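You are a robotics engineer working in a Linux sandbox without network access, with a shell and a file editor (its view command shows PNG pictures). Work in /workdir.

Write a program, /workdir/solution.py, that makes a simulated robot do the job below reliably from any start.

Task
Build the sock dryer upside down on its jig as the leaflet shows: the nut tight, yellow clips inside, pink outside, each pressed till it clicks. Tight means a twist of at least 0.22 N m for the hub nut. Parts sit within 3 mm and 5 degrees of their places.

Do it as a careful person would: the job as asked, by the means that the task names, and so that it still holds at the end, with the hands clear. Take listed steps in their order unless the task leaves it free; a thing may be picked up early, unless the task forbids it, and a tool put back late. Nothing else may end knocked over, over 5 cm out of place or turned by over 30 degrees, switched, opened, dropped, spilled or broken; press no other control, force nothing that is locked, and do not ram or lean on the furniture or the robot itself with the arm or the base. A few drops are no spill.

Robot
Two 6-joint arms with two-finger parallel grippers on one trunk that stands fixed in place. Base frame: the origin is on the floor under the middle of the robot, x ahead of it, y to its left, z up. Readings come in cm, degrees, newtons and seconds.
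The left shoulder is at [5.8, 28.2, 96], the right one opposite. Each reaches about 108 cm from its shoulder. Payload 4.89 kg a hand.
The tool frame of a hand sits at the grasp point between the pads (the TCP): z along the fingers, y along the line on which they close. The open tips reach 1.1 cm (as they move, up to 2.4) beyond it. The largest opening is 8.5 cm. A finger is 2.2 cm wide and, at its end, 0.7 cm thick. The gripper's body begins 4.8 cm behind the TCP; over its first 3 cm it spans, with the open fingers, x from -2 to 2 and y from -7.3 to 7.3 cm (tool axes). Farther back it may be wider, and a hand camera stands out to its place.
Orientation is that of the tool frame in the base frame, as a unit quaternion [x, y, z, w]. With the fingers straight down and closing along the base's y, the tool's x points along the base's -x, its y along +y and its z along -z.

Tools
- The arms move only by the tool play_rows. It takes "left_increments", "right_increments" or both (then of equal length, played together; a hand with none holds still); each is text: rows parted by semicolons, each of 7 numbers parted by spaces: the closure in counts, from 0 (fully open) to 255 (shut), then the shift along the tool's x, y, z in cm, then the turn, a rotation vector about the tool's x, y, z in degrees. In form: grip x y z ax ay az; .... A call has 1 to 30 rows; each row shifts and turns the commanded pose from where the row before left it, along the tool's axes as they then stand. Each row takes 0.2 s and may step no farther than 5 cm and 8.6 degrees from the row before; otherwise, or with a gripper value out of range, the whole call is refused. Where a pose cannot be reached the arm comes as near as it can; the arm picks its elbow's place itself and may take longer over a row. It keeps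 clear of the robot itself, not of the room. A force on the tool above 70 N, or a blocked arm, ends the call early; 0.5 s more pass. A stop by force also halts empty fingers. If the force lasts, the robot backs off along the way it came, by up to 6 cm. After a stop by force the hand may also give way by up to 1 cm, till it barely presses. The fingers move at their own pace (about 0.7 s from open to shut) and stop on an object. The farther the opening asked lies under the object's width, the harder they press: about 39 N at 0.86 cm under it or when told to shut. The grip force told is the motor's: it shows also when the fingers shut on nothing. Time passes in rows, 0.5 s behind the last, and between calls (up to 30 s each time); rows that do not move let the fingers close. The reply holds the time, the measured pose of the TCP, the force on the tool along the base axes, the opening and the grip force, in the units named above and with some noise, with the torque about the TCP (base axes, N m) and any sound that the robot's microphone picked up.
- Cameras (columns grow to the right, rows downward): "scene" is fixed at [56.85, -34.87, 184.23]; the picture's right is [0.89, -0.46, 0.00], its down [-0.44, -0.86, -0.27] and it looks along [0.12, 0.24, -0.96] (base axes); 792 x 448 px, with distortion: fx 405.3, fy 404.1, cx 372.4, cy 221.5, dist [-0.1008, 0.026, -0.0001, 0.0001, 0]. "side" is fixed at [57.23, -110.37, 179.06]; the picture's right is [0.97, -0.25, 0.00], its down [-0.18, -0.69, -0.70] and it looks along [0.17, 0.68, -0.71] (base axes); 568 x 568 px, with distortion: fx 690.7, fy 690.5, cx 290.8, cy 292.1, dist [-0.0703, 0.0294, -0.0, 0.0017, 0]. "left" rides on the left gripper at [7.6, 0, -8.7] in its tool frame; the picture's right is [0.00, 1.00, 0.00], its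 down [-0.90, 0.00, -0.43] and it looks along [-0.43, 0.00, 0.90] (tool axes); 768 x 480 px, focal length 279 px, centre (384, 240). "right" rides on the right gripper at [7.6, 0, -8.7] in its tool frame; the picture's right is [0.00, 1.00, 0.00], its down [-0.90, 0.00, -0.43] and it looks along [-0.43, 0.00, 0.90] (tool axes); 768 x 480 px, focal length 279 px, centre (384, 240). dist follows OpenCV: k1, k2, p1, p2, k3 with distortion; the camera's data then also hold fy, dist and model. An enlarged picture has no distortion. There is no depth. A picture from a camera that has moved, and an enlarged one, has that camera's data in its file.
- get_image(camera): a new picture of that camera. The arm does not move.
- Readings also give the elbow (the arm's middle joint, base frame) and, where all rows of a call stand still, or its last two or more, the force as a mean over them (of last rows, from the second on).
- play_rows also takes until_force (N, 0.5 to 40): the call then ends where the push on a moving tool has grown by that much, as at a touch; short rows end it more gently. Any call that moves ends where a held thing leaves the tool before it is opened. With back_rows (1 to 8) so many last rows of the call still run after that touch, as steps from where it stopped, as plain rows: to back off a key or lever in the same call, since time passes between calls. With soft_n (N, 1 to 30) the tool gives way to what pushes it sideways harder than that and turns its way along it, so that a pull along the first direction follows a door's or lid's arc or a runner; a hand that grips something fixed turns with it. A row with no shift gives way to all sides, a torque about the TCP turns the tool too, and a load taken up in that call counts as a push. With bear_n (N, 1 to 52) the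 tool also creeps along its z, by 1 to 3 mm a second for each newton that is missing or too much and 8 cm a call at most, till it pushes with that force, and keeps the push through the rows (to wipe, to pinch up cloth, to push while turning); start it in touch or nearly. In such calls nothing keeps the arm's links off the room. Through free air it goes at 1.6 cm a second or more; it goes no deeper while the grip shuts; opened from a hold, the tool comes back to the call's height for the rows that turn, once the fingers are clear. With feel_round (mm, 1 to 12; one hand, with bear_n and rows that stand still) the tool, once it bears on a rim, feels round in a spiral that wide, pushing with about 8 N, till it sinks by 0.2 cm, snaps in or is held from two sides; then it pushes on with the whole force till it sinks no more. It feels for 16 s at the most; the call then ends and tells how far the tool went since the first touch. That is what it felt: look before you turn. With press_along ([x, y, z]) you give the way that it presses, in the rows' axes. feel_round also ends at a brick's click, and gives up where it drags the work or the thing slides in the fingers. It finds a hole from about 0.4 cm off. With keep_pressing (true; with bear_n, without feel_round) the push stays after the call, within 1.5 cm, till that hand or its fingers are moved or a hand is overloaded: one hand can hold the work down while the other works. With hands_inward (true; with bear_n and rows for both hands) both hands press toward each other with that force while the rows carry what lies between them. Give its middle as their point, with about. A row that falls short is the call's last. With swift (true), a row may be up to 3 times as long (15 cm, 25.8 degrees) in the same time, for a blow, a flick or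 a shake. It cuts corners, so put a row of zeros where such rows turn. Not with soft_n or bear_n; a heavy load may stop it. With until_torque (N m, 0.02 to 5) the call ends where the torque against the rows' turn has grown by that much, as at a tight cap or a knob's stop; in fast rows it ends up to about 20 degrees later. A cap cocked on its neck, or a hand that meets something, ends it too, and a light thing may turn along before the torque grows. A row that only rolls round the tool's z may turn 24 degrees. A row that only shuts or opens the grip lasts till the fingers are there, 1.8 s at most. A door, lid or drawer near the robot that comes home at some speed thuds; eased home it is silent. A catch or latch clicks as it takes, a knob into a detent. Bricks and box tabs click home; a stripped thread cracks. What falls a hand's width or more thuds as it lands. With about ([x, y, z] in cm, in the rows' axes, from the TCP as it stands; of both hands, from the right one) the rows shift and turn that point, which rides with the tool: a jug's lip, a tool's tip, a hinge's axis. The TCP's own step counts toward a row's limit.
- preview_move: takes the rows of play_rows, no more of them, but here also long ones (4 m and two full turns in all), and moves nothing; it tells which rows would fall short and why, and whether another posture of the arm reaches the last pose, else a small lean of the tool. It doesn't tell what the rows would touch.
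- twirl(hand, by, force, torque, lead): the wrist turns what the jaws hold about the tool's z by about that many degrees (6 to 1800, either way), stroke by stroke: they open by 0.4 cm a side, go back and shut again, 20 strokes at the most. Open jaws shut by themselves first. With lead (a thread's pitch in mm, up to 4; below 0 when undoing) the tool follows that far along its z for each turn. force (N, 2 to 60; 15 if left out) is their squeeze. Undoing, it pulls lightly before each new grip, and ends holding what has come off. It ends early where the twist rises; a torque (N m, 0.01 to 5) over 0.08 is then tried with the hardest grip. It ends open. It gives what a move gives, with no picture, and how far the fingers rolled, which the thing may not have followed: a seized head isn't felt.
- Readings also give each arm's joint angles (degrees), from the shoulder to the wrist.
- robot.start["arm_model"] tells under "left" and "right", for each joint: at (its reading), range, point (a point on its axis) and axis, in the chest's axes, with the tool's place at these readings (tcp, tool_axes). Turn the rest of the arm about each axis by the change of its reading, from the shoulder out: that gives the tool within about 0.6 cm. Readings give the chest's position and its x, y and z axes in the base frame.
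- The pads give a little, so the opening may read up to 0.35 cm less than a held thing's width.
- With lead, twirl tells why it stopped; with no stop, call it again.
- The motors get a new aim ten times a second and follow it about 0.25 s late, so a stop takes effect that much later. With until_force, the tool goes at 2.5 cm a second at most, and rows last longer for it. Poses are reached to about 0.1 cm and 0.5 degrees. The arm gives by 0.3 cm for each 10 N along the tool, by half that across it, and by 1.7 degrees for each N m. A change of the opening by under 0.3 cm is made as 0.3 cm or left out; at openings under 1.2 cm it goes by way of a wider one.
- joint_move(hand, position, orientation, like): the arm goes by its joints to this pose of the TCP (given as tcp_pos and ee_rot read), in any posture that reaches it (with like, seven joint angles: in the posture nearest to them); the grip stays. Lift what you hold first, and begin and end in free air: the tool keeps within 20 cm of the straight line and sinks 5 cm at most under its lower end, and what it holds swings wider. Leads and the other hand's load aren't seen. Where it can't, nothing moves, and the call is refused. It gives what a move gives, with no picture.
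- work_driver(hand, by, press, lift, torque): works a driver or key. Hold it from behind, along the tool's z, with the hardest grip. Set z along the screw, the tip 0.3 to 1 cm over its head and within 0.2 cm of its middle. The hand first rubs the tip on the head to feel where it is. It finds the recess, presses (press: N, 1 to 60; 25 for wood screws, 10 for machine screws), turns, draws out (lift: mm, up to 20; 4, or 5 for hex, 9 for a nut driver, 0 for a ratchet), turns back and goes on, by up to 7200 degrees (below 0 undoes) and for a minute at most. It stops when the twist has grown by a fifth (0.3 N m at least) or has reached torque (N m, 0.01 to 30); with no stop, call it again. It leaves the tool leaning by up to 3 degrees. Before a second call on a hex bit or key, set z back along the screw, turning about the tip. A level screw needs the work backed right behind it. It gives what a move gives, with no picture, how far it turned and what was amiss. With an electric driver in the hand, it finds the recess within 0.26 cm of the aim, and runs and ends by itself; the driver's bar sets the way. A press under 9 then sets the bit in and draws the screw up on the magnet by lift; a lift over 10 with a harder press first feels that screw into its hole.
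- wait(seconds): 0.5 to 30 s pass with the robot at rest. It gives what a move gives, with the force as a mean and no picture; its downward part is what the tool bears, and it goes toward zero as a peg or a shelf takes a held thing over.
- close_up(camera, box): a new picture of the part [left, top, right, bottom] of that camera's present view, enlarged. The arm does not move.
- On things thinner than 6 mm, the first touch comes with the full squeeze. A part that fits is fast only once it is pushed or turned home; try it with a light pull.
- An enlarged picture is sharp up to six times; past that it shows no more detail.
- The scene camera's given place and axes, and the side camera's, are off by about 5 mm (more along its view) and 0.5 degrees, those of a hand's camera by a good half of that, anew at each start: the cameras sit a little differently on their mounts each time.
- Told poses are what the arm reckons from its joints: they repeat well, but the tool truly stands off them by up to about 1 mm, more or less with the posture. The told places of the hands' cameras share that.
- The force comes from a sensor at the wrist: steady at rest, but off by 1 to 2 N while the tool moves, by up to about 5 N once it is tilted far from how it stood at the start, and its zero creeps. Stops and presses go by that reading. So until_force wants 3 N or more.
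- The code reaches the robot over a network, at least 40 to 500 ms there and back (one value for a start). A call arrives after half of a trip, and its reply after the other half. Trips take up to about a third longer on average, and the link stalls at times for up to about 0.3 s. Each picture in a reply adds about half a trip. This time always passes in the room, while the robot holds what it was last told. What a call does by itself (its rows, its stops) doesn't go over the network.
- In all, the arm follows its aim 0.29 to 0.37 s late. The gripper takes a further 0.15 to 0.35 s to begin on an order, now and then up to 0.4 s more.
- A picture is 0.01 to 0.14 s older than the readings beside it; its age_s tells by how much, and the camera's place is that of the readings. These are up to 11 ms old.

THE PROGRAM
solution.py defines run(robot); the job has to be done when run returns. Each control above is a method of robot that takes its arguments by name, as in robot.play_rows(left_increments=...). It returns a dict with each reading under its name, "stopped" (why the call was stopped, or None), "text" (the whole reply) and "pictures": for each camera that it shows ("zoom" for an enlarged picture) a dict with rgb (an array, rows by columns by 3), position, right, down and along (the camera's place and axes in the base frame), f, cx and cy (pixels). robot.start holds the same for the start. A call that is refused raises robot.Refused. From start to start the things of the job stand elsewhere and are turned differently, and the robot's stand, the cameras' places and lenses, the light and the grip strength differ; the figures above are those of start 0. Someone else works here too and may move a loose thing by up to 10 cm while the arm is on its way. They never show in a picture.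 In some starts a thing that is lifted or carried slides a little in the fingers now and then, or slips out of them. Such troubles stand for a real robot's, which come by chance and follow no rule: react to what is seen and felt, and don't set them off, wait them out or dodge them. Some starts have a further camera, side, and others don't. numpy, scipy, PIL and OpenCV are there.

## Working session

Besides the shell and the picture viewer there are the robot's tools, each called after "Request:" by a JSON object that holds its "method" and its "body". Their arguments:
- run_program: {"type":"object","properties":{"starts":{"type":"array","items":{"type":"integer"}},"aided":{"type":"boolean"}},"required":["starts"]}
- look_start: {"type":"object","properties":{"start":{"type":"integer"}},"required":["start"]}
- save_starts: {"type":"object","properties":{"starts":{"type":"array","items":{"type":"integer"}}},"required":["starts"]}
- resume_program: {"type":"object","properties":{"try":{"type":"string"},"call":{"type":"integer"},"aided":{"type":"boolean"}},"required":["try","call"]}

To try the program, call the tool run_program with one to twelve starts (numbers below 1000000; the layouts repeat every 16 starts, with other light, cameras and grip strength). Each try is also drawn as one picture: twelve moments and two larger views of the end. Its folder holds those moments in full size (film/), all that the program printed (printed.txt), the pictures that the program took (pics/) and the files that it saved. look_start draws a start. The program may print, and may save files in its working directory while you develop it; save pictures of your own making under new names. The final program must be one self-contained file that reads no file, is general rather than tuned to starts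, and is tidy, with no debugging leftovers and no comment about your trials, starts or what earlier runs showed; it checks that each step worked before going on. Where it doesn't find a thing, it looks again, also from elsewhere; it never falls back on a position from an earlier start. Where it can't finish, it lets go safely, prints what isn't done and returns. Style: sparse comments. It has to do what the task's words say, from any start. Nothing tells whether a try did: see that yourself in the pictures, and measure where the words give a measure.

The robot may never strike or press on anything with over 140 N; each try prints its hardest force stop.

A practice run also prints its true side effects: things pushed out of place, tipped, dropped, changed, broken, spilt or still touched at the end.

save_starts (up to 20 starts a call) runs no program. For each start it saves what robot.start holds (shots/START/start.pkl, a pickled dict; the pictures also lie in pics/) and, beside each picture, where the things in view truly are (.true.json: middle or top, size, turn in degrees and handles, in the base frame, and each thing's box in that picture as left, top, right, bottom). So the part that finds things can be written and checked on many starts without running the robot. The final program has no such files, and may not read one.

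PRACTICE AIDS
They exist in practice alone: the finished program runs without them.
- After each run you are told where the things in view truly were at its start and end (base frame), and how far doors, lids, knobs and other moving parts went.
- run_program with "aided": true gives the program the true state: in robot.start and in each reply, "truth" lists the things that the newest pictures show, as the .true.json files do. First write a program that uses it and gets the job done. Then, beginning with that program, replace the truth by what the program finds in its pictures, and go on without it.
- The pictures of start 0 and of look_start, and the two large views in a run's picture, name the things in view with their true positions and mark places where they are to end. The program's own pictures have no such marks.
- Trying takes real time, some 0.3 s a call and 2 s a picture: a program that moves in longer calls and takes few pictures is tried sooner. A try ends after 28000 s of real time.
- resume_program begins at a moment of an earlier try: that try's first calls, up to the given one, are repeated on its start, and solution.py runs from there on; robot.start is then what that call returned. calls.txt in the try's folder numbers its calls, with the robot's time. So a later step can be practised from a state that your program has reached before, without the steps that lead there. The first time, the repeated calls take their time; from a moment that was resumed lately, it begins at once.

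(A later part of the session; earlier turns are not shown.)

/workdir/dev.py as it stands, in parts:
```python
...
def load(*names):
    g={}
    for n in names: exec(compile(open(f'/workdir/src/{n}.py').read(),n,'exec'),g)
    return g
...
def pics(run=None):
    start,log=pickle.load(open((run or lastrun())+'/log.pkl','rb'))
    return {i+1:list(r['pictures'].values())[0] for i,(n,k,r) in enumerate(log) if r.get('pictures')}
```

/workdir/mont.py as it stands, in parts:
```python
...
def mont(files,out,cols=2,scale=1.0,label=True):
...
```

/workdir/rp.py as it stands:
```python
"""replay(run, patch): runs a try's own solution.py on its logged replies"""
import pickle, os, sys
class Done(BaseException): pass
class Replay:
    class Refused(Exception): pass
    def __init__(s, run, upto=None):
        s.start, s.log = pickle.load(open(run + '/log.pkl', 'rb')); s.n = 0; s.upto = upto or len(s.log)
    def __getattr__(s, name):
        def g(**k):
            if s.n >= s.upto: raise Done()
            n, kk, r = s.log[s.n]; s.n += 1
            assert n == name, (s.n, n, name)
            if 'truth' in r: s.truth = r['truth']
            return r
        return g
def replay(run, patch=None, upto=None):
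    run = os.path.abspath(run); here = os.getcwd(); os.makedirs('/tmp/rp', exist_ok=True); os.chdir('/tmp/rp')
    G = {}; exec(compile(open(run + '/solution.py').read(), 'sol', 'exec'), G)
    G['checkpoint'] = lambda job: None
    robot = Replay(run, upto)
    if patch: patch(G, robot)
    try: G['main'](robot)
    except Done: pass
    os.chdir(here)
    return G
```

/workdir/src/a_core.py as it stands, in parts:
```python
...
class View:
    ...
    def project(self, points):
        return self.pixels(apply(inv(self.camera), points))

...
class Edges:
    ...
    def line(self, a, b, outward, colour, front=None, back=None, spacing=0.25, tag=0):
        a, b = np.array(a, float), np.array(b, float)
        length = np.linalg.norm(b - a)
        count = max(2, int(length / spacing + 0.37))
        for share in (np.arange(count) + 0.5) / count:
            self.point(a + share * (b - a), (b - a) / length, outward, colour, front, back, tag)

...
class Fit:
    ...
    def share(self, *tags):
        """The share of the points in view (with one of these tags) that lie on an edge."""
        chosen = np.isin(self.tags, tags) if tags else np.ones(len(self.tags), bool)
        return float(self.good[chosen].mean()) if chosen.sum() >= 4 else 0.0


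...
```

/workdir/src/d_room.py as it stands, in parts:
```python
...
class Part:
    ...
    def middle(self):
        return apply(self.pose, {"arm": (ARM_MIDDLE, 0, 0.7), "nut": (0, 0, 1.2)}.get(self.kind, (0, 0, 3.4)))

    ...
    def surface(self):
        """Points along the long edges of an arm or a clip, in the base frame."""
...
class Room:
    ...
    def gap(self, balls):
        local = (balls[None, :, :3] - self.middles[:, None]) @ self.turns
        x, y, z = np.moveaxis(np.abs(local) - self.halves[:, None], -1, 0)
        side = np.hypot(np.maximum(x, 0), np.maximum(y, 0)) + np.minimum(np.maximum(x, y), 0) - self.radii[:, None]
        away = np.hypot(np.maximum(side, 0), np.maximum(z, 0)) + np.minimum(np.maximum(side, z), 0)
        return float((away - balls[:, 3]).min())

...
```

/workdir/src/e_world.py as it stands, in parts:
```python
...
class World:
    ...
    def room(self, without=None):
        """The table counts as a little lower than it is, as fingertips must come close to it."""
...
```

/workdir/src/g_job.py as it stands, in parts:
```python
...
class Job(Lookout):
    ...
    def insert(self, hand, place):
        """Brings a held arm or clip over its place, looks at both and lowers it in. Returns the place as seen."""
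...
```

```bash
cd /workdir; cat src/b_search.py src/d_room.py
```

```text
# ---------------------------------------------------------------- searching the table

WORK_MIDDLE, WORK_HALF = (85.0, 0.0), (42.0, 80.0)


def tint(rgb, name):
    """How much of the named colour each pixel has, from 0 to 1."""
    r, g, b = np.moveaxis(rgb, -1, 0)
    mean = (r + g + b) / 3 + 10
    if name == "white":
        return np.log(np.minimum(np.minimum(r, g), b) + 10)
    amount, low, high = {"teal": (np.minimum(g, b) - r - 0.7 * np.abs(b - g), 0.05, 0.3),
                         "wood": (r - b, 0.12, 0.35),
                         "yellow": (np.minimum(2 * g - r - b, 2 * (r - b)), 0.25, 0.5),
                         "pink": (r + b - 2 * g, 0.25, 0.55)}[name]
    return np.clip((amount / mean - low) / (high - low), 0, 1)


def hexagon(u, v):
    return np.max([np.abs(u * x + v * y) for x, y, _ in map(heading, (0, 60, 120))], 0) - PLATE_HALF


def rectangle(half_u, half_v):
    return lambda u, v: np.maximum(np.abs(u) - half_u, np.abs(v) - half_v)


class Overhead:
    """A picture redrawn as seen from above, on a level plane at the given height."""

    CELL = 0.25

    def __init__(self, view, height, middle=WORK_MIDDLE, half=WORK_HALF):
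        axes = [np.arange(middle[k] - half[k], middle[k] + half[k], self.CELL) for k in (0, 1)]
        self.points = np.stack(np.meshgrid(*axes, [height], indexing="ij"), -1)[:, :, 0]
        uv = view.project(self.points)
        self.seen = view.shows(uv) & (apply(inv(view.camera), self.points)[..., 2] > 2)
        self.rgb = view.sample(uv)

    def search(self, colour, shape, yaws, least, apart, inner=2.0, gap=0.4, outer=1.0):
        """Places (score, pose) where a shape has more of the colour than its surroundings, the best first.

        `shape` gives the distance outside its outline for coordinates along and across it.
        """
        amount = tint(self.rgb, colour).astype(np.float32)
        amount[~self.seen] = np.median(amount[self.seen]) if colour == "white" and self.seen.any() else 0
        grid = np.arange(-100, 101) * self.CELL
        x, y = np.meshgrid(grid, grid, indexing="ij")
        scores = []
        for yaw in yaws:
            c, s, _ = heading(yaw)
            outside = shape(c * x + s * y, c * y - s * x)
            rim, ring = (outside > -inner) & (outside < -0.1), (outside > gap) & (outside < gap + outer)
            size = int(np.abs(np.argwhere(ring) - 100).max())
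            kernel = (rim / rim.sum() - ring / ring.sum())[100 - size:101 + size, 100 - size:101 + size]
            scores.append(cv2.filter2D(amount, -1, kernel.astype(np.float32), borderType=cv2.BORDER_REPLICATE))
        best, turn, found = np.max(scores, 0), np.argmax(scores, 0), []
        while best.max() > least and len(found) < 30:
            cell = np.unravel_index(np.argmax(best), best.shape)
            place = flat(*self.points[cell][:2], TABLE, yaws[turn[cell]])
            found.append((float(best[cell]), place))
            local = apply(inv(place), self.points)
            best[shape(local[..., 0], local[..., 1]) < apart] = -1
        return found


LEVEL = (1, 1, 0.02, 0.05, 0.05, 5)
COARSE, FINE = (1.2, 0.6, 0.3, 0.15), (0.4, 0.2, 0.1, 0.06)


def fit_pose(views, edges, guess, spread=LEVEL, reaches=FINE, frame=None):
    """Fits a pose; `edges` is a table, or gives one for a pose in a camera's frame.

    `spread` tells how far the guess may be off along and round the axes of `frame`, or else its own.
    """
    frame = guess if frame is None else frame
    inner = inv(frame) @ guess
    items = [(view, edges(inv(view.camera) @ guess) if callable(edges) else edges,
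              lambda x, outer=inv(view.camera) @ frame: outer @ pose(x[:3], x[3:]) @ inner) for view in views]
    fit = Fit(items, np.zeros(6), spread, reaches)
    return frame @ pose(fit.x[:3], fit.x[3:]) @ inner, fit


def rating(kind, place, fit):
    """How well a fit agrees with its pictures. A clip's peg must show its colour."""
    score = np.sum(fit.good) - 1.5 * np.sum(~fit.good)
    if kind in SOCKET_AT:
        score += 15 * max(clip_shows(view, place, kind, (0.1, 0.4)).min() for view, _, _ in fit.items)
    return score


def best_fit(views, kind, guesses, spread, frame_of, rounds=(COARSE, FINE), edges=None):
    """Fits a part from each of some rough guesses, and gives the best pose with its fit."""
    fits = []
    for guess in guesses:
        for reaches in rounds:
            guess, fit = fit_pose(views, edges or part_edges(kind), guess, spread, reaches, frame_of(guess))
        fits.append((guess, fit))
    return max(fits, key=lambda entry: rating(kind, *entry), default=(None, None))


def arm_outline(local):
    """An arm's outline from any side, with the holes that face the camera."""
    eye = inv(local)[:3, 3] - (ARM_MIDDLE, 0, 0.6)
    above = eye[2] / np.linalg.norm(eye)
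    holes = tagged(ARM_EDGES, *(HOLE, BORE) * int(abs(above) > 0.4))
    holes[:, 2] *= above > 0
    return np.vstack([ARM_SOLID.outline(local, TEAL), holes])


def part_edges(kind, without=None):
    def arm(local):
        _, side, height = inv(local)[:3, 3]
        return ARM_EDGES if height > abs(side) else arm_outline(local)

    def clip(local):
        table = CLIP_SOLID.outline(local, YELLOW if kind == "yellow" else PINK)
        return table[table[:, 18] != without]

    return {"arm": arm, "nut": NUT_EDGES}.get(kind, clip)


def search_jig(view):
    found = Overhead(view, TABLE + PLATE_TOP).search("wood", hexagon, range(-30, 30, 3), 0.5, 10)
    return [place for _, place in found]


def search_blocks(view):
    found = Overhead(view, TABLE + BLOCK_TOP).search("wood", rectangle(*BLOCK_HALF), range(0, 180, 6), 0.55, 4, inner=5)
    return [place for _, place in found]


def search_leaflet(view):
    def foot(u, v):
        return np.maximum(np.where(u > 4, u, -u), np.abs(v) - LEAFLET_HALF)

    found = Overhead(view, TABLE).search("white", foot, range(-45, 46, 3), 0.15, 4, inner=3)
    return [place for _, place in found]


def search_arms(view, height=TABLE, **region):
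    plan = Overhead(view, height + 0.9, **region)
    found = plan.search("teal", rectangle(ARM_END - ARM_MIDDLE, ARM_HALF), range(0, 180, 3), 0.5, 0.6, gap=0.5, outer=2.0)
    return [(score, place @ flat(-ARM_MIDDLE, 0, height - TABLE)) for score, place in found]


def search_nuts(view, height=TABLE, **region):
    plan = Overhead(view, height + NUT_FLANGE, **region)
    found = plan.search("white", lambda u, v: np.hypot(u, v) - NUT_RADIUS, [0], 0.2, 3, inner=4, gap=0.7)
    return [(score, raised(place, height - TABLE)) for score, place in found]


def clip_shows(view, place, kind, heights=(2.5, 3.5, 4.5, 5.5)):
    """How much of a clip's colour there is at points along its axis."""
    return tint(view.sample(view.project(apply(place, [(0, 0, z) for z in heights]))), kind)


def is_wrong_side_up(views, place):
    """Whether the collars that ring an arm's sockets on its top face are on the other face than a pose says."""
    radii, ripples = np.arange(0.55, 1.1, 0.04), {1: [], -1: []}
    for view in views:
        for x in SOCKET_AT.values():
            eye = apply(inv(place), view.camera[:3, 3]) - (x, 0, 0.6)
            face = 1 if eye[2] > 0 else -1
            for way in (0, 180):
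                arcs = [[(x, 0, 0.6 + 0.65 * face) + r * heading(way + a) for a in range(-20, 21, 10)] for r in radii]
                uv = view.project(apply(place, arcs))
                if abs(eye[2]) > 0.6 * np.linalg.norm(eye) and view.shows(uv, 2).all():
                    light = np.log(view.sample(uv)[..., 1:].mean((1, 2)) + 5)
                    ripples[face].append(np.ptp(light - np.polyval(np.polyfit(radii, light, 1), radii)))
    face = max(ripples, key=lambda face: len(ripples[face]))
    dbg("collars", face, np.round(ripples[face], 2))
    return len(ripples[face]) > 1 and (np.median(ripples[face]) > 0.04) != (face == 1)


def search_spots(view, kind):
    """Points over the table where something may be such a part, however it lies."""
    if kind == "nut":
        return [place[:3, 3] for _, place in search_nuts(view)[:8]]
    plan = Overhead(view, TABLE + 1.5)
    mask = ndimage.binary_opening((tint(plan.rgb, COLOUR[kind]) > 0.5) & plan.seen, np.ones((2, 2)))
    labels, count = ndimage.label(ndimage.binary_closing(mask, iterations=2))
    patches = sorted((plan.points[labels == k + 1] for k in range(count)), key=len, reverse=True)
    return [patch.mean(0) for patch in patches if 1.5 < len(patch) * plan.CELL ** 2 < 45]


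def carve(views, kind, near):
    """A frame at the middle of the lump that has the part's colour in all views, with x along it."""
    axes = [near[0] + np.arange(-12, 12, 0.3), near[1] + np.arange(-12, 12, 0.3), TABLE + np.arange(0, 9, 0.3)]
    points = np.stack(np.meshgrid(*axes, indexing="ij"), -1)
    seen, coloured = 0, 0
    for view in views:
        uv = view.project(points)
        seen += view.shows(uv).astype(int)
        coloured += view.shows(uv) & (tint(view.sample(uv), COLOUR[kind]) > 0.4)
    filled = (seen >= 2) & (coloured == seen)
    labels, count = ndimage.label(ndimage.binary_dilation(filled, iterations=2))
    lumps = [lump for lump in (points[filled & (labels == k + 1)] for k in range(count)) if len(lump) >= 40]
    if not lumps:
        return None
    lump = max(lumps, key=lambda lump: len(lump) / (16 + np.sum((lump.mean(0) - near)[:2] ** 2)))
    middle = lump.mean(0)
    along = np.linalg.svd(lump - middle, full_matrices=False)[2][0]
    middle += along * np.mean(np.percentile((lump - middle) @ along, (1, 99)))
    yaw, slope = np.degrees([np.arctan2(along[1], along[0]), np.arcsin(along[2])])
    return flat(*middle, yaw) @ pose(turn=(0, -slope, 0))


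def ways_to_lie(kind, axis):
    """Poses of an arm or a clip that has its middle at the origin of `axis` and its length along x."""
    ends = [axis, axis @ flat(0, 0, 0, 180)]
    if kind == "arm":
        return [T @ pose(turn=(roll, 0, 0)) @ flat(-ARM_MIDDLE, 0, -0.6) for T in ends for roll in range(0, 360, 45)]
    return [T @ pose(turn=(0, 90, 0)) @ flat(0, 0, -CLIP_TOP / 2, roll) for T in ends for roll in range(0, 180, 30)]


def fit_fallen(views, kind, near):
    """The pose and the fit of a part that lies anyhow near a point."""
    def fit(guesses):
        return best_fit(views, kind, guesses, (1, 1, 1, 15, 15, 15), lambda guess: pose(Part(kind, guess).middle()),
                        edges=arm_outline if kind == "arm" else None)

    if kind == "nut":
        return fit([place for height in (0, 1.4, 2.8)
                    for _, place in search_nuts(views[0], TABLE + height, middle=near, half=(8, 8))[:2]])
    axis = carve(views, kind, near)
    if axis is None:
        return None, None
    place, _ = fit(ways_to_lie(kind, axis) + ways_to_lie(kind, flat(*axis[:3, 3], yaw_of(axis))))
    if kind != "arm":
        views = views + [view.without_shadows() for view in views]
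    return fit(ways_to_lie(kind, place @ inv(ways_to_lie(kind, np.eye(4))[0])))


# ---------------------------------------------------------------- keeping clear

def box(T, middle, half, radius=0.0):
    """A box in the frame T, grown sideways by a radius."""
    return T @ pose(middle), half, radius


def slab(T, half, top, radius=0.0):
    return box(T, (0, 0, top - 2), (*half, 2), radius)


# Parts lying along x on a level top: a clip on a flat face or on a lever, an arm upright, on a side or on its back.
CLIP_LYING = [flat(0, 0, height) @ pose(turn=(0, pitch, 0)) @ flat(0, 0, 0, roll)
              for height, pitch, rolls in ((CLIP_HALF, 90, (90, -90)), (1.22, 97.3, (0, 180))) for roll in rolls]
ARM_LYING = [flat(0, 0, height) @ pose(turn=(roll, 0, 0)) @ flat(0, 0, -0.6)
             for height, roll in ((0.6, 0), (0.7, 90), (0.7, -90), (0.8, 180))]


class Part:
    """An arm, the nut or a clip (kind "yellow" or "pink"); `spoke` tells where it is built in."""

    def __init__(self, kind, place):
        self.kind, self.pose, self.spoke, self.fallen = kind, place, None, False

    def middle(self):
        return apply(self.pose, {"arm": (ARM_MIDDLE, 0, 0.7), "nut": (0, 0, 1.2)}.get(self.kind, (0, 0, 3.4)))

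    def corners(self, margin):
        if self.kind == "arm":
            corners = [(x, y, z) for x in (ARM_START, ARM_END) for y in (-ARM_HALF, ARM_HALF) for z in (0, COLLAR_TOP)]
        elif self.kind == "nut":
            corners = rings((NUT_RADIUS, 0), (NUT_RADIUS, NUT_FLANGE), (KNOB_RADIUS, NUT_TOP))
        else:
            corners = [(i * half, k * CLIP_HALF, z) for half, z in ((0.4, 0), *CLIP_OUTLINE) for i in (1, -1) for k in (1, -1)]
        return (np.array(corners)[:, None] + margin * np.vstack([np.eye(3), -np.eye(3)])).reshape(-1, 3)

    def surface(self):
        """Points along the long edges of an arm or a clip, in the base frame."""
        if self.kind == "arm":
            sections = [(x, y, z) for x in np.linspace(ARM_START, ARM_END, 30) for y in (-ARM_HALF, ARM_HALF) for z in (0, ARM_TOP)]
        else:
            halves, heights = zip((0.25, 0), (0.6, PEG_LENGTH), *CLIP_OUTLINE)
            sections = [(i * np.interp(z, heights, halves), k * min(CLIP_HALF, 0.25 + z / 2), z)
                        for z in np.linspace(0, CLIP_TOP, 23) for i in (1, -1) for k in (1, -1)]
        return apply(self.pose, sections)

    def resting(self):
        """How the part would best be laid on the table, its middle over the origin."""
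        if self.kind == "nut":
            return np.eye(4)
        middle, ways = (ARM_MIDDLE, ARM_LYING) if self.kind == "arm" else (CLIP_TOP / 2, CLIP_LYING)
        return flat(-middle, 0, 0) @ max(ways, key=lambda T: T[2, :3] @ self.pose[2, :3])

    def settle(self):
        """Gives a part that lies on a level top the height and the lean that this means."""
        under = self.pose @ inv(self.resting())
        for top in TABLE + np.array([0, PLATE_TOP, BLOCK_TOP]):
            if lean_of(under) < 3 and abs(under[2, 3] - top) < 0.3:
                self.pose = flat(*under[:2, 3], top, yaw_of(under)) @ self.resting()

    def boxes(self):
        if self.kind == "arm":
            return [box(self.pose, (ARM_MIDDLE, 0, 0.7), (ARM_END - ARM_MIDDLE, ARM_HALF, 0.7))]
        if self.kind == "nut":
            return [box(self.pose, (0, 0, top / 2), (0, 0, top / 2), radius)
                    for top, radius in ((NUT_FLANGE, NUT_RADIUS), (NUT_TOP, KNOB_RADIUS))]
        return [box(self.pose, (0, 0, 3.9), (0.9, CLIP_HALF, 2.9))]

    def balls(self):
        if self.kind == "arm":
            return np.array([(x, 0, 0.7, 0.75) for x in np.linspace(0, 13, 14)])
        if self.kind == "nut":
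            return np.array([(*at, 0.4) for at in rings((2.9, 0.4), count=16) + rings((1.5, 0.4), count=8)])
        return np.array([(0, 0, 0.3, 0.3)] + [(0, 0, z, 0.9) for z in (2, 3.3, 4.6, 5.9)])


def placed(T, balls):
    return np.column_stack([apply(T, balls[:, :3]), balls[:, 3]])


class Room:
    def __init__(self, boxes):
        self.turns = np.array([T[:3, :3] for T, _, _ in boxes])
        self.middles = np.array([T[:3, 3] for T, _, _ in boxes])
        self.halves = np.array([half for _, half, _ in boxes], float)
        self.radii = np.array([radius for _, _, radius in boxes])

    def gap(self, balls):
        local = (balls[None, :, :3] - self.middles[:, None]) @ self.turns
        x, y, z = np.moveaxis(np.abs(local) - self.halves[:, None], -1, 0)
        side = np.hypot(np.maximum(x, 0), np.maximum(y, 0)) + np.minimum(np.maximum(x, y), 0) - self.radii[:, None]
        away = np.hypot(np.maximum(side, 0), np.maximum(z, 0)) + np.minimum(np.maximum(side, z), 0)
        return float((away - balls[:, 3]).min())

    def clearance(self, side, T, balls):
        """The gap round a tool pose, for balls in the tool frame and the wrist."""
        wrist = np.column_stack([posture(side, T)[2], np.full(3, 6.5)])
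        return self.gap(np.vstack([placed(T, balls), wrist]))

    def route(self, side, start, goal, balls, margin=1.2):
        """Waypoints of a low way that keeps clear."""
        ends = [self.clearance(side, T, balls) for T in (start, goal)]
        level, best = max(start[2, 3], goal[2, 3]), (-np.inf, None)
        for lift, back in ((0, 0), (1.5, 0), (3, 0), (5, 0), (6.5, 0), (8, 0), (3, 8), (8, 8), (12, 0), (8, 16), (16, 16)):
            tops = [within_reach(side, shifted(T, (-back, 0, level + lift - T[2, 3]))) for T in (start, goal)]
            stops = [start] + [T for T, end in zip(tops, (start, goal)) if distance(T, end) > 0.3] + [goal]
            spare = np.inf
            for a, b in zip(stops, stops[1:]):
                for T in line(side, a, b, 1.2):
                    need = min(margin, *(gap - 0.15 + 0.1 * np.hypot(*(T - end)[:2, 3])
                                         for gap, end in zip(ends, (start, goal))))
                    spare = min(spare, self.clearance(side, T, balls) - need)
            if spare >= 0:
                return stops[1:]
            best = max(best, (spare, stops[1:]), key=lambda entry: entry[0])
        if best[0] < -margin / 2:
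            raise Trouble("no clear way for the hand")
        return best[1]


# ---------------------------------------------------------------- grips

HOVER = {"arm": 3.0, "nut": 3.5, "yellow": 4.8, "pink": 4.8}
OPENING = {"arm": 2.4, "nut": 5.2, "yellow": 2.8, "pink": 2.8}
HELD_WIDTH = {"arm": 2 * ARM_HALF, "nut": 2 * KNOB_RADIUS, "yellow": 2 * CLIP_HALF, "pink": 2 * CLIP_HALF}


def tip_corners(width, opening):
    """The fingertips' outer corners, as far out as they come while they shut from an opening to a width."""
    return [(i * FINGER_HALF, k * (opening / 2 + TIP_THICKNESS), finger_reach(width)) for i in (1, -1) for k in (1, -1)]


def fingertips(kind):
    return tip_corners(HELD_WIDTH[kind], OPENING[kind])


def pinch(x, floor, kind, yaw, tilt, roll=0.0):
    """A grip at x on a part's axis, with the lowest corner of the fingertips at the height `floor`."""
    T = tool((0, 0, 0), yaw, tilt, roll)
    contact = apply(T, (0, 0, finger_reach(HELD_WIDTH[kind]) - 0.6))
    return shifted(T, (x - contact[0], -contact[1], floor - apply(T, fingertips(kind))[:, 2].min()))


def overlap(grip):
    """How much of a clip's length the pads cover."""
    x, _, z = apply(inv(grip), np.outer(np.arange(1.8, CLIP_TOP, 0.05), UP)).T
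    return 0.05 * np.sum((np.abs(x) < FINGER_HALF) & (z < finger_reach(2 * CLIP_HALF) - 0.1))


def grips(kind):
    """Tool poses in a part's frame, each with a cost that grows the less plain the grip is."""
    if kind == "arm":
        spots = ((4.0, 0), (9.7, 1), (2.8, 1.5), (6.0, 1), (12.5, 2.5))
        return [(abs(tilt) / 10 + abs(roll) / 2 + extra + (yaw == 180) * 0.8, inv(T) @ pinch(x, 0.15, kind, yaw, tilt, roll))
                for T in ARM_LYING for x, extra in (spots if 45 > lean_of(T) else spots[:3]) for yaw in (0, 180)
                for tilt in (0, 10, -10, 20, -20, 30, -30, 40, -40) for roll in (0, 6, -6, 12, -12, 18, -18)]
    if kind == "nut":
        return [(tilt / 5, pinch(0, NUT_FLANGE + 0.15, kind, yaw, tilt))
                for yaw in range(0, 360, 15) for tilt in (0, 10, 20, 30, 38, 45)]
    standing = [(abs(tilt - 10) / 8 + (tilt < 0), tool((0, 0, 5.8), yaw, tilt)) for yaw in (0, 180) for tilt in range(-35, 36, 5)]
    lying = [(5 + extra + abs(tilt) / 30 + abs(roll) / 3, inv(T) @ pinch(x, 0.15, kind, yaw, tilt, roll))
             for T in CLIP_LYING for x, extra in ((3.8, 0), (2.8, 0.5), (4.8, 1.5)) for yaw in (0, 180)
             for tilt in (0, 15, -15, 30, -30, 42, 50, 57) for roll in (0, 6, -6, 12, -12)]
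    return standing + [(cost + 2 * max(0.0, 1.3 - overlap(grip)), grip) for cost, grip in lying if overlap(grip) > 0.6]


def tight_pinches(part):
    """Tool poses with openings, the plainest first, that can lift an arm or a clip however it lies."""
    surface = part.surface()
    middle = part.middle()
    along = part.pose[:3, 0 if part.kind == "arm" else 2]
    level = along if abs(along[2]) < 0.7 else part.pose[:3, 0]
    spots = np.arange(-6, 6.1, 1.5) if part.kind == "arm" else np.arange(-2.1, 2.9, 0.7)
    ways = [(spot, skew) for spot in spots for skew in range(-48, 49, 12)] + [(0, skew) for skew in (80, 90, 100)]
    options = [(abs(spot) / 2 + min(abs(skew), 36) / 12 + abs(tilt) / 30 + abs(roll) / 10, spot, skew + flip, tilt, roll)
               for spot, skew in ways for flip in (0, 180) for tilt in range(-45, 46, 15) for roll in (0, 9, -9, 18, -18)]
    for _, spot, skew, tilt, roll in sorted(options):
        T = tool(middle + spot * along, np.degrees(np.arctan2(level[1], level[0])) + skew, tilt, roll)
        x, y, z = apply(inv(T), surface).T
        y = y[(np.abs(x) < FINGER_HALF + 0.3) & (z < 1.5)]
        width = np.ptp(y)
        if width + 0.7 < WIDE:
            T = T @ flat(0, (y.max() + y.min()) / 2, 0.3 - finger_reach(width))
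            lowest = apply(T, tip_corners(width, width + 0.7))[:, 2].min()
            yield raised(T, (middle + spot * along)[2] - 0.42 - lowest), width + 0.7


def firm(kind, grip):
    """Whether a grip will do for turning the nut or pressing a clip home."""
    if kind in SOCKET_AT:
        return abs(grip[1, 1]) > 0.99 and grip[2, 2] < -0.77 and grip[2, 3] > 5
    return kind == "arm" or grip[2, 2] < -0.995


GRIPS = {kind: sorted(grips(kind), key=lambda entry: entry[0]) for kind in OPENING}
```

```bash
cd /workdir; python3 - <<'E'
from dev import *; from mont import mont
P=pics('runs/035_start58')
mont([P[i]['rgb'][...,::-1].copy() for i in (470,472,474,476,497,499)],'/tmp/m.png',2,0.9)
E
```

```text
(no output)
```

View /tmp/m.png

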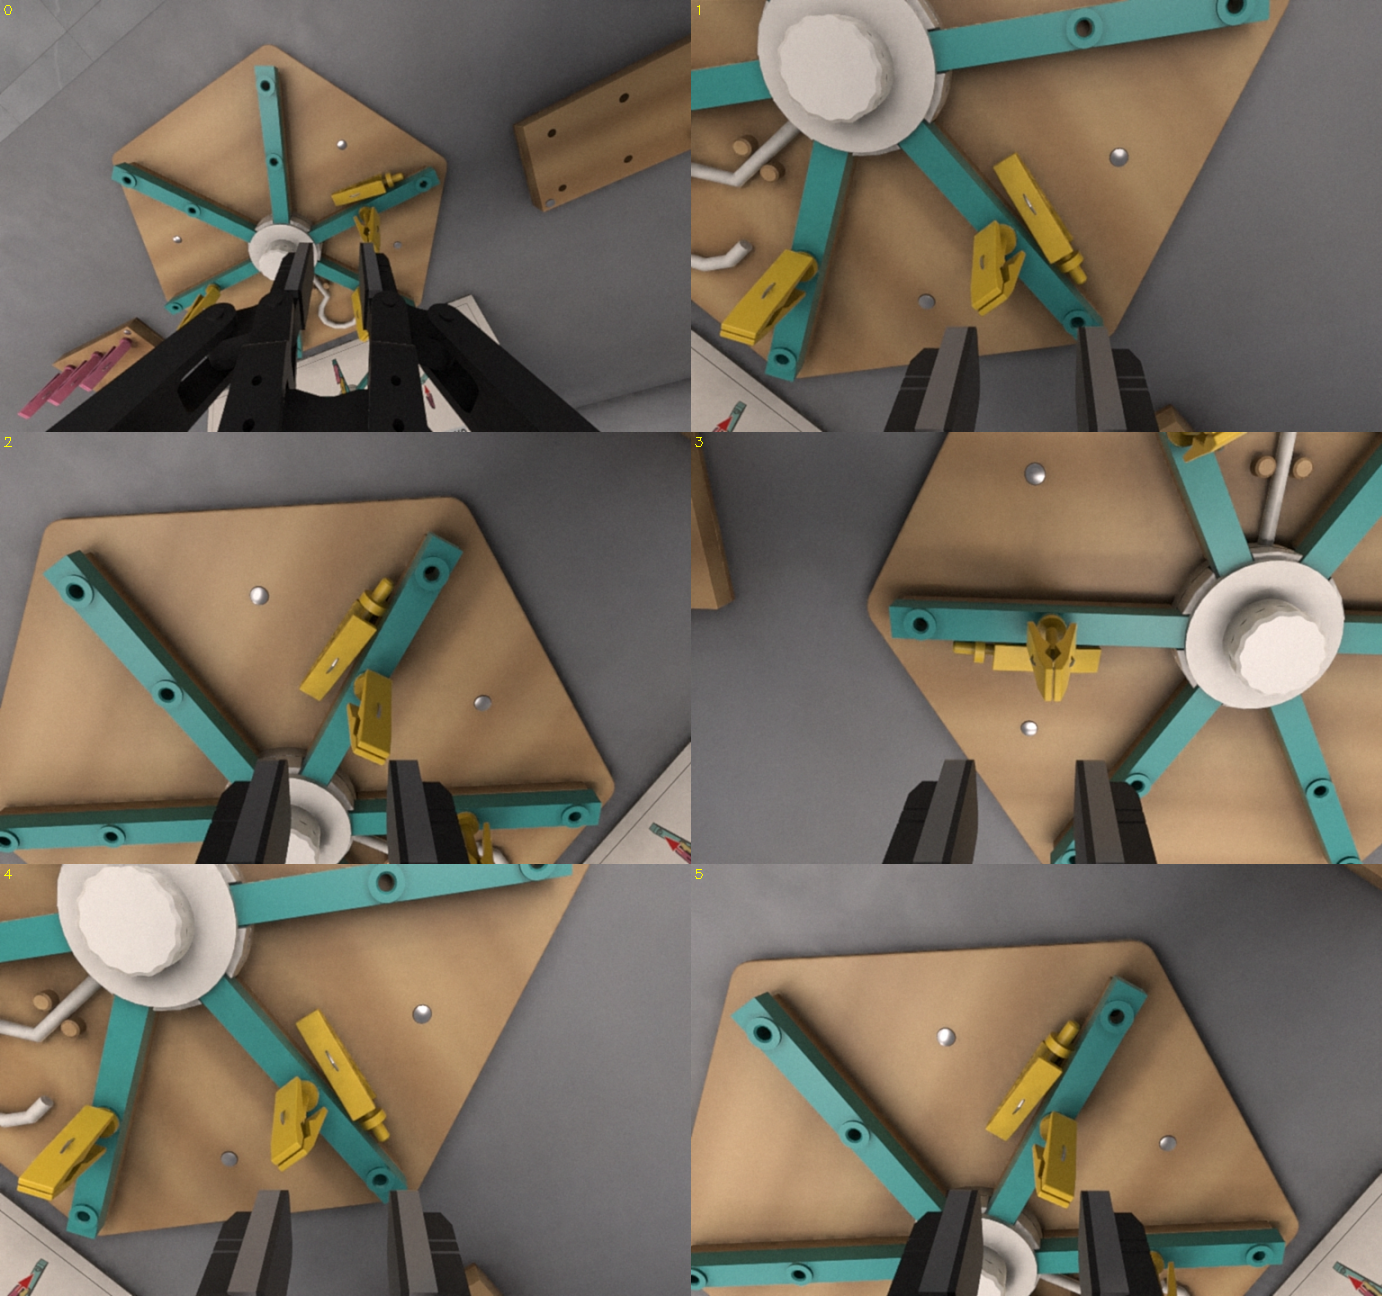

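```bash
cd /workdir; cat /tmp/sets.py; cat /tmp/d.py; ls -la /tmp/*.pkl | head; cat t4.py; cat t5.py | tail -8; nproc; free -g; du -sh runs
```

```text
import sys; sys.path.insert(0,'/workdir')
from rp import replay
import pickle
sets=[]
def patch(G,robot):
    ff=G['fit_fallen']
    def f(views,kind,near):
        r=ff(views,kind,near)
        tr=robot.truth['things'] if isinstance(robot.truth,dict) else robot.truth
        sets.append(dict(views=[v.__dict__ for v in views],kind=kind,near=near,place=r[0],truth=tr,n=robot.n))
        return r
    G['fit_fallen']=f
replay(sys.argv[1],patch)
pickle.dump(sets,open(sys.argv[2],'wb')); print(len(sets))
import sys; sys.path.insert(0,'/workdir')
from dev import *; from mont import mont
G=load('a_core','b_parts','b_search','c_hand','d_room')
sets=pickle.load(open('/tmp/sets28.pkl','rb'))+pickle.load(open('/tmp/sets29.pkl','rb'))[:13]
mode=int(sys.argv[1])
for s in sets:
    vs=[]
    for d in s['views']:
        v=G['View'].__new__(G['View']); v.__dict__.update(d); vs.append(v.without_shadows() if mode else v)
    T,f=G['fit_fallen'](vs,s['kind'],s['near'])
    mid=G['Part'](s['kind'],T).middle()
    x=min((t for t in s['truth'] if s['kind'] in t['name']),key=lambda t:np.linalg.norm(mid-t['centre']))
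    print(s['n'],s['kind'][0],round(f.share(),2),'roll %5.1f'%((np.degrees(np.arctan2(T[2,1],T[2,0]))+45)%180-45),'%5.1f'%(G['lean_of'](T)-x['tilt']),(mid-x['centre']).round(2))
    if s['n']==367 and mode:
        print(G['carve'](vs,s['kind'],s['near']),x,file=sys.stderr)
        ims=draw(f)
        for im,v in zip(ims,vs): im[v.hidden>0]//=2
        mont([im[60:420,144:624] for im in ims],'/tmp/m.png',3,0.9)
-rw-r--r-- 1 agent agent  64516661 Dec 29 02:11 /tmp/clipv.pkl
-rw-r--r-- 1 agent agent 174091711 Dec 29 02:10 /tmp/col.pkl
-rw-r--r-- 1 agent agent      2240 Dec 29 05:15 /tmp/ins_026_start0.pkl
-rw-r--r-- 1 agent agent      1814 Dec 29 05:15 /tmp/ins_026_start3.pkl
-rw-r--r-- 1 agent agent      1956 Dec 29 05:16 /tmp/ins_026_start5.pkl
-rw-r--r-- 1 agent agent      1814 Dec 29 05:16 /tmp/ins_026_start6.pkl
-rw-r--r-- 1 agent agent      1814 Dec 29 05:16 /tmp/ins_027_start10.pkl
-rw-r--r-- 1 agent agent      1672 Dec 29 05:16 /tmp/ins_027_start6.pkl
-rw-r--r-- 1 agent agent      1814 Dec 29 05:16 /tmp/ins_027_start7.pkl
-rw-r--r-- 1 agent agent      1814 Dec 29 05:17 /tmp/ins_027_start8.pkl
def droppy(job, seed, chance, kinds, where='dryer'):
    rng=np.random.default_rng(seed); insert=job.insert; count={}
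    def insert2(hand, place):
        kind=hand.part.kind
        if kind in kinds and not hand.part.fallen and rng.random()<chance:
            for _ in range(50):
                r=rng.uniform(3,13)*heading(rng.uniform(0,360)); h=rng.uniform(0,3)
                if where=='any' and rng.random()<0.5: r=np.array([rng.uniform(-8,10),hand.sign*rng.uniform(15,38),0])
                T=(place@inv(hand.held)).copy(); T[:2,3]=job.jig[:2,3]+r[:2]
                balls=np.vstack([hand_balls(2.8),placed(hand.held,hand.part.balls())])
                for k in range(20):
                    if job.room(hand.part).clearance(hand.side,T,balls)>1.2: break
                    T=raised(T,0.7)
                T=raised(T,h)
                if reaches(hand.side,T): break
            job.go(hand,T); dbg('DROP',kind,r,T[2,3])
            hand.opening=OPENING[kind]; hand.play([shifted(hand.pose,k*0.8*heading(seed*77+len(count))) for k in range(1,5)]); count[len(count)]=1
            hand.set_opening(SHUT)
            raise Trouble('dropped')
        return insert(hand, place)
    job.insert=insert2
    global checkpoint
    cp=checkpoint
    def checkpoint(j):
        del j.insert; cp(j); j.insert=insert2
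    global checkpoint
    cp=checkpoint
    def checkpoint(j):
        del j.insert; cp(j); j.insert=insert2
def main(robot):
    job=restore(robot,STATE)
    droppy(job,2,0.6,('yellow','pink'))
    job.build();job.finish()
2
               total        used        free      shared  buff/cache   available
Mem:               3           0           3           0           0           3
Swap:              0           0           0
6.0G	runs
```

```bash
cd /workdir; df -h /workdir /tmp | cat; rm -f /tmp/clipv.pkl /tmp/col.pkl; cat > /tmp/sets2.py <<'E'
import sys; sys.path.insert(0,'/workdir')
from rp import replay
import pickle, numpy as np, io, contextlib, os
os.makedirs('/workdir/sets',exist_ok=True)
run=sys.argv[1].rstrip('/')
def patch(G,robot):
    ff=G['fit_fallen']
    def f(views,kind,near,*a,**k):
        r=ff(views,kind,near,*a,**k)
        job=sys._getframe(1).f_locals['self']
        tr=robot.__dict__.get('truth'); tr=tr and (tr['things'] if isinstance(tr,dict) else tr)
        vs=[{**{a:b for a,b in v.__dict__.items() if a!='smooth'},'rgb':v.rgb.astype('u1')} for v in views]
        w=dict(jig=job.jig,leaflet=job.leaflet,blocks=job.blocks,parts=[dict(p.__dict__) for p in job.parts])
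        pickle.dump(dict(views=vs,kind=kind,near=near,place=r[0],share=r[1] and r[1].share(),truth=tr,n=robot.n,world=w),open('/workdir/sets/%s_%03d.pkl'%(run.split('/')[-1],robot.n),'wb'))
        return r
    G['fit_fallen']=f
with contextlib.redirect_stdout(io.StringIO()): replay(run,patch)
E
grep -l "^inspect" runs/02[5-9]*/log.txt runs/03*/log.txt | xargs -n1 dirname | tr '\n' ' '
(grep -l "^inspect" runs/02[6-9]*/log.txt runs/03*/log.txt | xargs -n1 dirname | OMP_NUM_THREADS=1 timeout 570 xargs -n1 -P2 python3 /tmp/sets2.py) 2>&1 | tail -5; ls sets | wc -l
```

```text
Filesystem      Size  Used Avail Use% Mounted on
/dev/vda        252G  8.8G   73G  11% /
/dev/vda        252G  8.8G   73G  11% /
runs/025_start4 runs/026_start0 runs/026_start5 runs/026_start6 runs/027_start6 runs/028_start7 runs/029_start7 runs/030_start47 runs/034_start49 runs/034_start52 runs/034_start54 runs/035_start51 runs/035_start55 runs/035_start56 runs/035_start58 73
```

```bash
cd /workdir; cat > fs.py <<'E'
"""fallen-fit test sets"""
import sys,glob,pickle,time
from dev import *; from mont import mont
G=load('a_core','b_parts','b_search','c_hand','d_room','e_world'); G['dbg']=lambda *a:0
def get(f):
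    s=pickle.load(open(f,'rb')); vs=[]
    for d in s['views']:
        v=G['View'].__new__(G['View']); v.__dict__.update(d); v.rgb=v.rgb.astype(np.float32); v.smooth=cv2.GaussianBlur(v.rgb,(0,0),0.8); vs.append(v)
    w=G['World'](); w.jig,w.leaflet,w.blocks=(s['world'][k] for k in ('jig','leaflet','blocks'))
    for x in s['world']['parts']:
        p=G['Part'](x['kind'],x['pose']); p.__dict__.update(x); w.parts.append(p)
    s['views'],s['world']=vs,w
    return s
def describe(s,T):
    if T is None: return 'none'
    p=G['Part'](s['kind'],T); mid=p.middle(); out='mid %s lean %5.1f'%(mid.round(1),G['lean_of'](T))
    if s['kind']!='nut':
        sf=p.surface(); out+=' low %.2f gap %.2f'%(sf[:,2].min()-74,s['world'].room().gap(np.column_stack([sf,np.zeros(len(sf))])))
    if s['truth']:
        x=min((t for t in s['truth'] if s['kind'] in t['name']),key=lambda t:np.linalg.norm(mid-t['centre']))
        out+=' T %.2f %.0f'%(np.linalg.norm(mid-x['centre']),G['lean_of'](T)-x['tilt'])
    return out
if __name__=='__main__':
    for f in sorted(glob.glob('sets/*')):
        s=get(f); print(f[5:-4],s['kind'][0],'%.2f'%(s['share'] or 0),describe(s,s['place']))
E
python3 fs.py
```

```text
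026_start0_358 y 0.78 mid [89.2 14.3 74.8] lean  98.0 low 0.01 gap 0.85 T 0.15 1
026_start5_449 p 0.85 mid [ 89.2 -25.9  74.9] lean  97.3 low 0.13 gap 0.98 T 0.16 0
026_start6_063 a 0.90 mid [ 66.  -29.6  74.6] lean 179.6 low 0.07 gap 0.91 T 0.12 180
026_start6_213 a 0.95 mid [93.2 11.9 75. ] lean 171.9 low 0.10 gap -0.04 T 0.12 1
026_start6_272 a 0.79 mid [69.9  1.  76.8] lean  10.6 low 0.86 gap -0.06 T 0.11 1
027_start6_461 p 0.61 mid [83.5 -5.1 75.6] lean  89.9 low 0.93 gap 0.12 T 8.58 90
027_start6_482 p 0.87 mid [ 80.  -36.   78.1] lean   0.3 low 0.66 gap -0.94 T 0.07 0
028_start7_022 y 0.66 mid [82.3 10.8 75.7] lean  96.8 low 0.89 gap 0.05 T 0.14 -0
028_start7_073 y 0.61 mid [81.1 -4.1 76.5] lean  65.8 low 0.87 gap 0.05 T 0.18 -1
028_start7_143 y 0.55 mid [77.7 22.6 74.9] lean  97.1 low -0.11 gap 0.04 T 0.14 0
028_start7_162 y 0.73 mid [74.2 22.2 74.9] lean  96.3 low 0.09 gap 0.94 T 0.15 -1
028_start7_202 y 0.57 mid [83.1 -5.8 75.7] lean  94.2 low 0.87 gap -0.18 T 0.12 0
028_start7_247 y 0.67 mid [70.9 19.6 74.7] lean  90.8 low 0.07 gap 0.92 T 0.15 -0
028_start7_291 y 0.75 mid [80.6  9.  78.1] lean   0.8 low 0.74 gap -0.05 T 0.07 -0
028_start7_335 y 0.56 mid [83.9 -2.2 77.5] lean  88.8 low 2.85 gap -0.10 T 0.14 -1
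028_start7_367 y 0.61 mid [84.4 -1.6 77.7] lean  97.3 low 2.91 gap -0.09 T 0.20 0
028_start7_430 y 0.67 mid [81.1 22.5 75.3] lean 105.1 low 0.08 gap -0.04 T 0.11 0
029_start7_024 y 0.58 mid [81.6 -3.6 76.3] lean  66.2 low 0.65 gap -0.14 T 0.14 -1
029_start7_046 y 0.73 mid [ 74.7 -20.   74.8] lean  89.0 low 0.15 gap 1.01 T 0.20 -2
029_start7_066 y 0.70 mid [ 74.8 -20.   74.8] lean  89.7 low 0.19 gap 1.05 T 0.22 -1
029_start7_085 y 0.61 mid [ 71.3 -19.9  74.7] lean  89.8 low 0.05 gap 0.91 T 0.13 -1
029_start7_167 y 0.58 mid [75.6  7.  76.4] lean  71.5 low 1.00 gap -0.09 T 0.28 -3
029_start7_218 y 0.60 mid [73.4  3.4 80.1] lean   1.3 low 2.71 gap -0.30 T 0.14 1
029_start7_265 p 0.38 mid [84.8 -0.9 76.4] lean  81.9 low 1.06 gap -0.21 T 24.62 82
029_start7_316 p 0.82 mid [73.2 10.9 75.7] lean  97.4 low 0.91 gap 0.12 T 0.13 0
029_start7_395 p 0.77 mid [66.   3.5 78.2] lean   0.6 low 0.81 gap 0.01 T 0.09 1
029_start7_441 p 0.45 mid [84.6 -0.8 76.2] lean  74.7 low 0.75 gap -0.08 T 8.58 -16
029_start7_448 p 0.41 mid [84.8 -1.  76.5] lean  79.8 low 1.21 gap 0.02 T 8.80 -11
029_start7_506 p 0.38 mid [84.6 -1.  76.9] lean  87.0 low 1.78 gap -0.05 T 8.80 -4
029_start7_513 p 0.41 mid [84.9 -1.  76.4] lean  82.8 low 1.10 gap -0.15 T 8.77 -8
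029_start7_548 p 0.46 mid [84.7 -1.  77.4] lean  94.7 low 2.41 gap -0.02 T 8.94 4
029_start7_555 p 0.41 mid [84.9 -1.  76.4] lean  82.1 low 1.07 gap -0.15 T 8.78 -9
029_start7_590 p 0.40 mid [84.6 -0.9 76.2] lean  78.6 low 0.83 gap -0.24 T 8.63 -12
029_start7_597 p 0.42 mid [84.9 -1.  76.5] lean  82.9 low 1.13 gap -0.15 T 8.78 -8
029_start7_632 p 0.40 mid [84.6 -0.9 76.2] lean  81.3 low 0.90 gap -0.38 T 8.62 -10
029_start7_639 p 0.43 mid [84.9 -1.  76.8] lean  84.1 low 1.64 gap -0.02 T 8.90 -7
029_start7_674 p 0.39 mid [84.6 -0.9 76.2] lean  79.1 low 0.83 gap -0.28 T 8.62 -12
029_start7_681 p 0.42 mid [84.9 -0.9 76.4] lean  78.2 low 0.91 gap -0.17 T 8.73 -13
029_start7_716 p 0.43 mid [84.6 -0.9 76.3] lean  81.8 low 0.92 gap -0.39 T 8.62 -9
029_start7_723 p 0.40 mid [84.9 -1.  76.7] lean  83.5 low 1.57 gap -0.03 T 8.87 -8
029_start7_758 p 0.37 mid [84.6 -1.1 76.5] lean  79.9 low 1.11 gap -0.22 T 8.83 -11
029_start7_765 p 0.42 mid [84.9 -1.  76.4] lean  82.9 low 1.11 gap -0.15 T 8.77 -8
029_start7_800 p 0.42 mid [84.6 -0.9 76.2] lean  79.6 low 0.87 gap -0.28 T 8.62 -11
029_start7_807 p 0.42 mid [84.8 -1.  76.4] lean  82.6 low 1.09 gap -0.16 T 8.77 -8
030_start47_541 p 0.76 mid [ 83.3 -25.1  77.5] lean   0.5 low 0.07 gap 0.93 T 16.03 1
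030_start47_596 p 0.77 mid [ 83.3 -25.   77.6] lean   0.4 low 0.15 gap 1.00 T 16.11 0
030_start47_651 p 0.57 mid [ 83.4 -25.   77.5] lean   0.4 low 0.12 gap 0.97 T 16.07 0
034_start49_391 p 0.78 mid [100.8 -13.1  74.8] lean  97.0 low 0.02 gap 0.87
034_start49_437 p 0.60 mid [ 93.  -13.6  74.7] lean  89.9 low 0.07 gap 0.69
034_start49_458 p 0.67 mid [ 79.9 -19.9  74.8] lean  89.0 low 0.11 gap 0.95
034_start52_481 p 0.65 mid [ 80.2 -24.7  76.4] lean  89.1 low 1.77 gap 0.17
034_start54_287 y 0.63 mid [80.1 27.  78. ] lean   0.2 low 0.65 gap -0.95
034_start54_468 p 0.65 mid [ 81.6 -18.5  74.8] lean  89.4 low 0.18 gap 1.02
034_start54_489 p 0.60 mid [ 82.3 -19.7  74.9] lean  89.8 low 0.23 gap 0.69
035_start51_162 a 0.84 mid [90.5 -8.  76.9] lean   5.0 low 1.61 gap -0.08
035_start55_149 a 0.85 mid [62.8 23.4 74.7] lean   0.4 low 0.00 gap 0.85
035_start55_394 y 0.66 mid [85.5 16.4 74.9] lean  97.3 low 0.09 gap 0.04
035_start55_440 y 0.71 mid [90.6 20.  74.9] lean  96.0 low 0.05 gap 0.90
035_start55_673 p 0.64 mid [ 80.7 -29.   76.4] lean  90.0 low 1.76 gap 0.16
035_start56_064 a 0.84 mid [ 79.3 -20.4  75.3] lean 172.4 low 0.13 gap 0.11
035_start56_105 a 0.70 mid [ 96.8 -21.8  75.1] lean  94.4 low -0.05 gap -0.06
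035_start58_183 n 0.00 none
035_start58_189 n 0.74 mid [76.1 11.8 75.3] lean   0.7
035_start58_394 y 0.60 mid [81.5  5.9 75.6] lean  88.2 low 0.86 gap 0.06
035_start58_416 y 0.63 mid [83.2 12.  74.7] lean  90.0 low 0.11 gap 0.96
035_start58_439 y 0.81 mid [76.  10.4 74.9] lean  96.8 low 0.08 gap 0.93
035_start58_476 y 0.41 mid [81.3 -0.9 76.5] lean  17.9 low -0.82 gap -1.62
035_start58_501 y 0.51 mid [81.6 -0.6 75.3] lean  11.3 low -2.14 gap -1.95
035_start58_520 y 0.51 mid [81.5 -0.2 75.9] lean   8.6 low -1.55 gap -1.95
035_start58_541 y 0.40 mid [81.3 -0.2 77.3] lean  17.6 low -0.03 gap -0.83
035_start58_564 y 0.38 mid [81.5 -0.2 76.5] lean   8.7 low -0.91 gap -1.71
035_start58_584 y 0.38 mid [81.8 -0.1 75.2] lean  13.0 low -2.24 gap -1.99
035_start58_605 y 0.37 mid [81.9  0.1 76.1] lean 173.2 low -1.34 gap -2.00
```

```bash
cd /workdir; cat > /tmp/g.py <<'E'
import sys; sys.path.insert(0,'/workdir')
from fs import *
ims=[]
for f in sys.argv[1:]:
    s=get('sets/'+f+'.pkl'); A=G['carve'](s['views'],s['kind'],s['near']); print(A[:3,3],A[:3,0])
    for v in s['views']:
        im=v.rgb[...,::-1].astype('u1').copy(); t=G['tint'](v.smooth,s['kind'])>0.4
        im[t]=(0,0,255); im[v.hidden>0]//=2
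        a,b=v.project(G['apply'](A,[(-3,0,0),(3,0,0)])).astype(int); cv2.line(im,tuple(a.tolist()),tuple(b.tolist()),(255,0,0),2)
        ims.append(im)
mont(ims,'/tmp/m.png',3,0.62)
E
python3 /tmp/g.py 035_start58_476 035_start58_501 029_start7_448
```

```text
[81.4706071   0.16258769 76.63376541] [ 0.17311454 -0.0320485  -0.98438014]
[81.48164891  0.09133413 76.4739485 ] [ 0.16795997 -0.10793165 -0.97986744]
[84.8046514  -0.94050195 76.45344133] [ 0.86186027 -0.40866706 -0.30031336]
```

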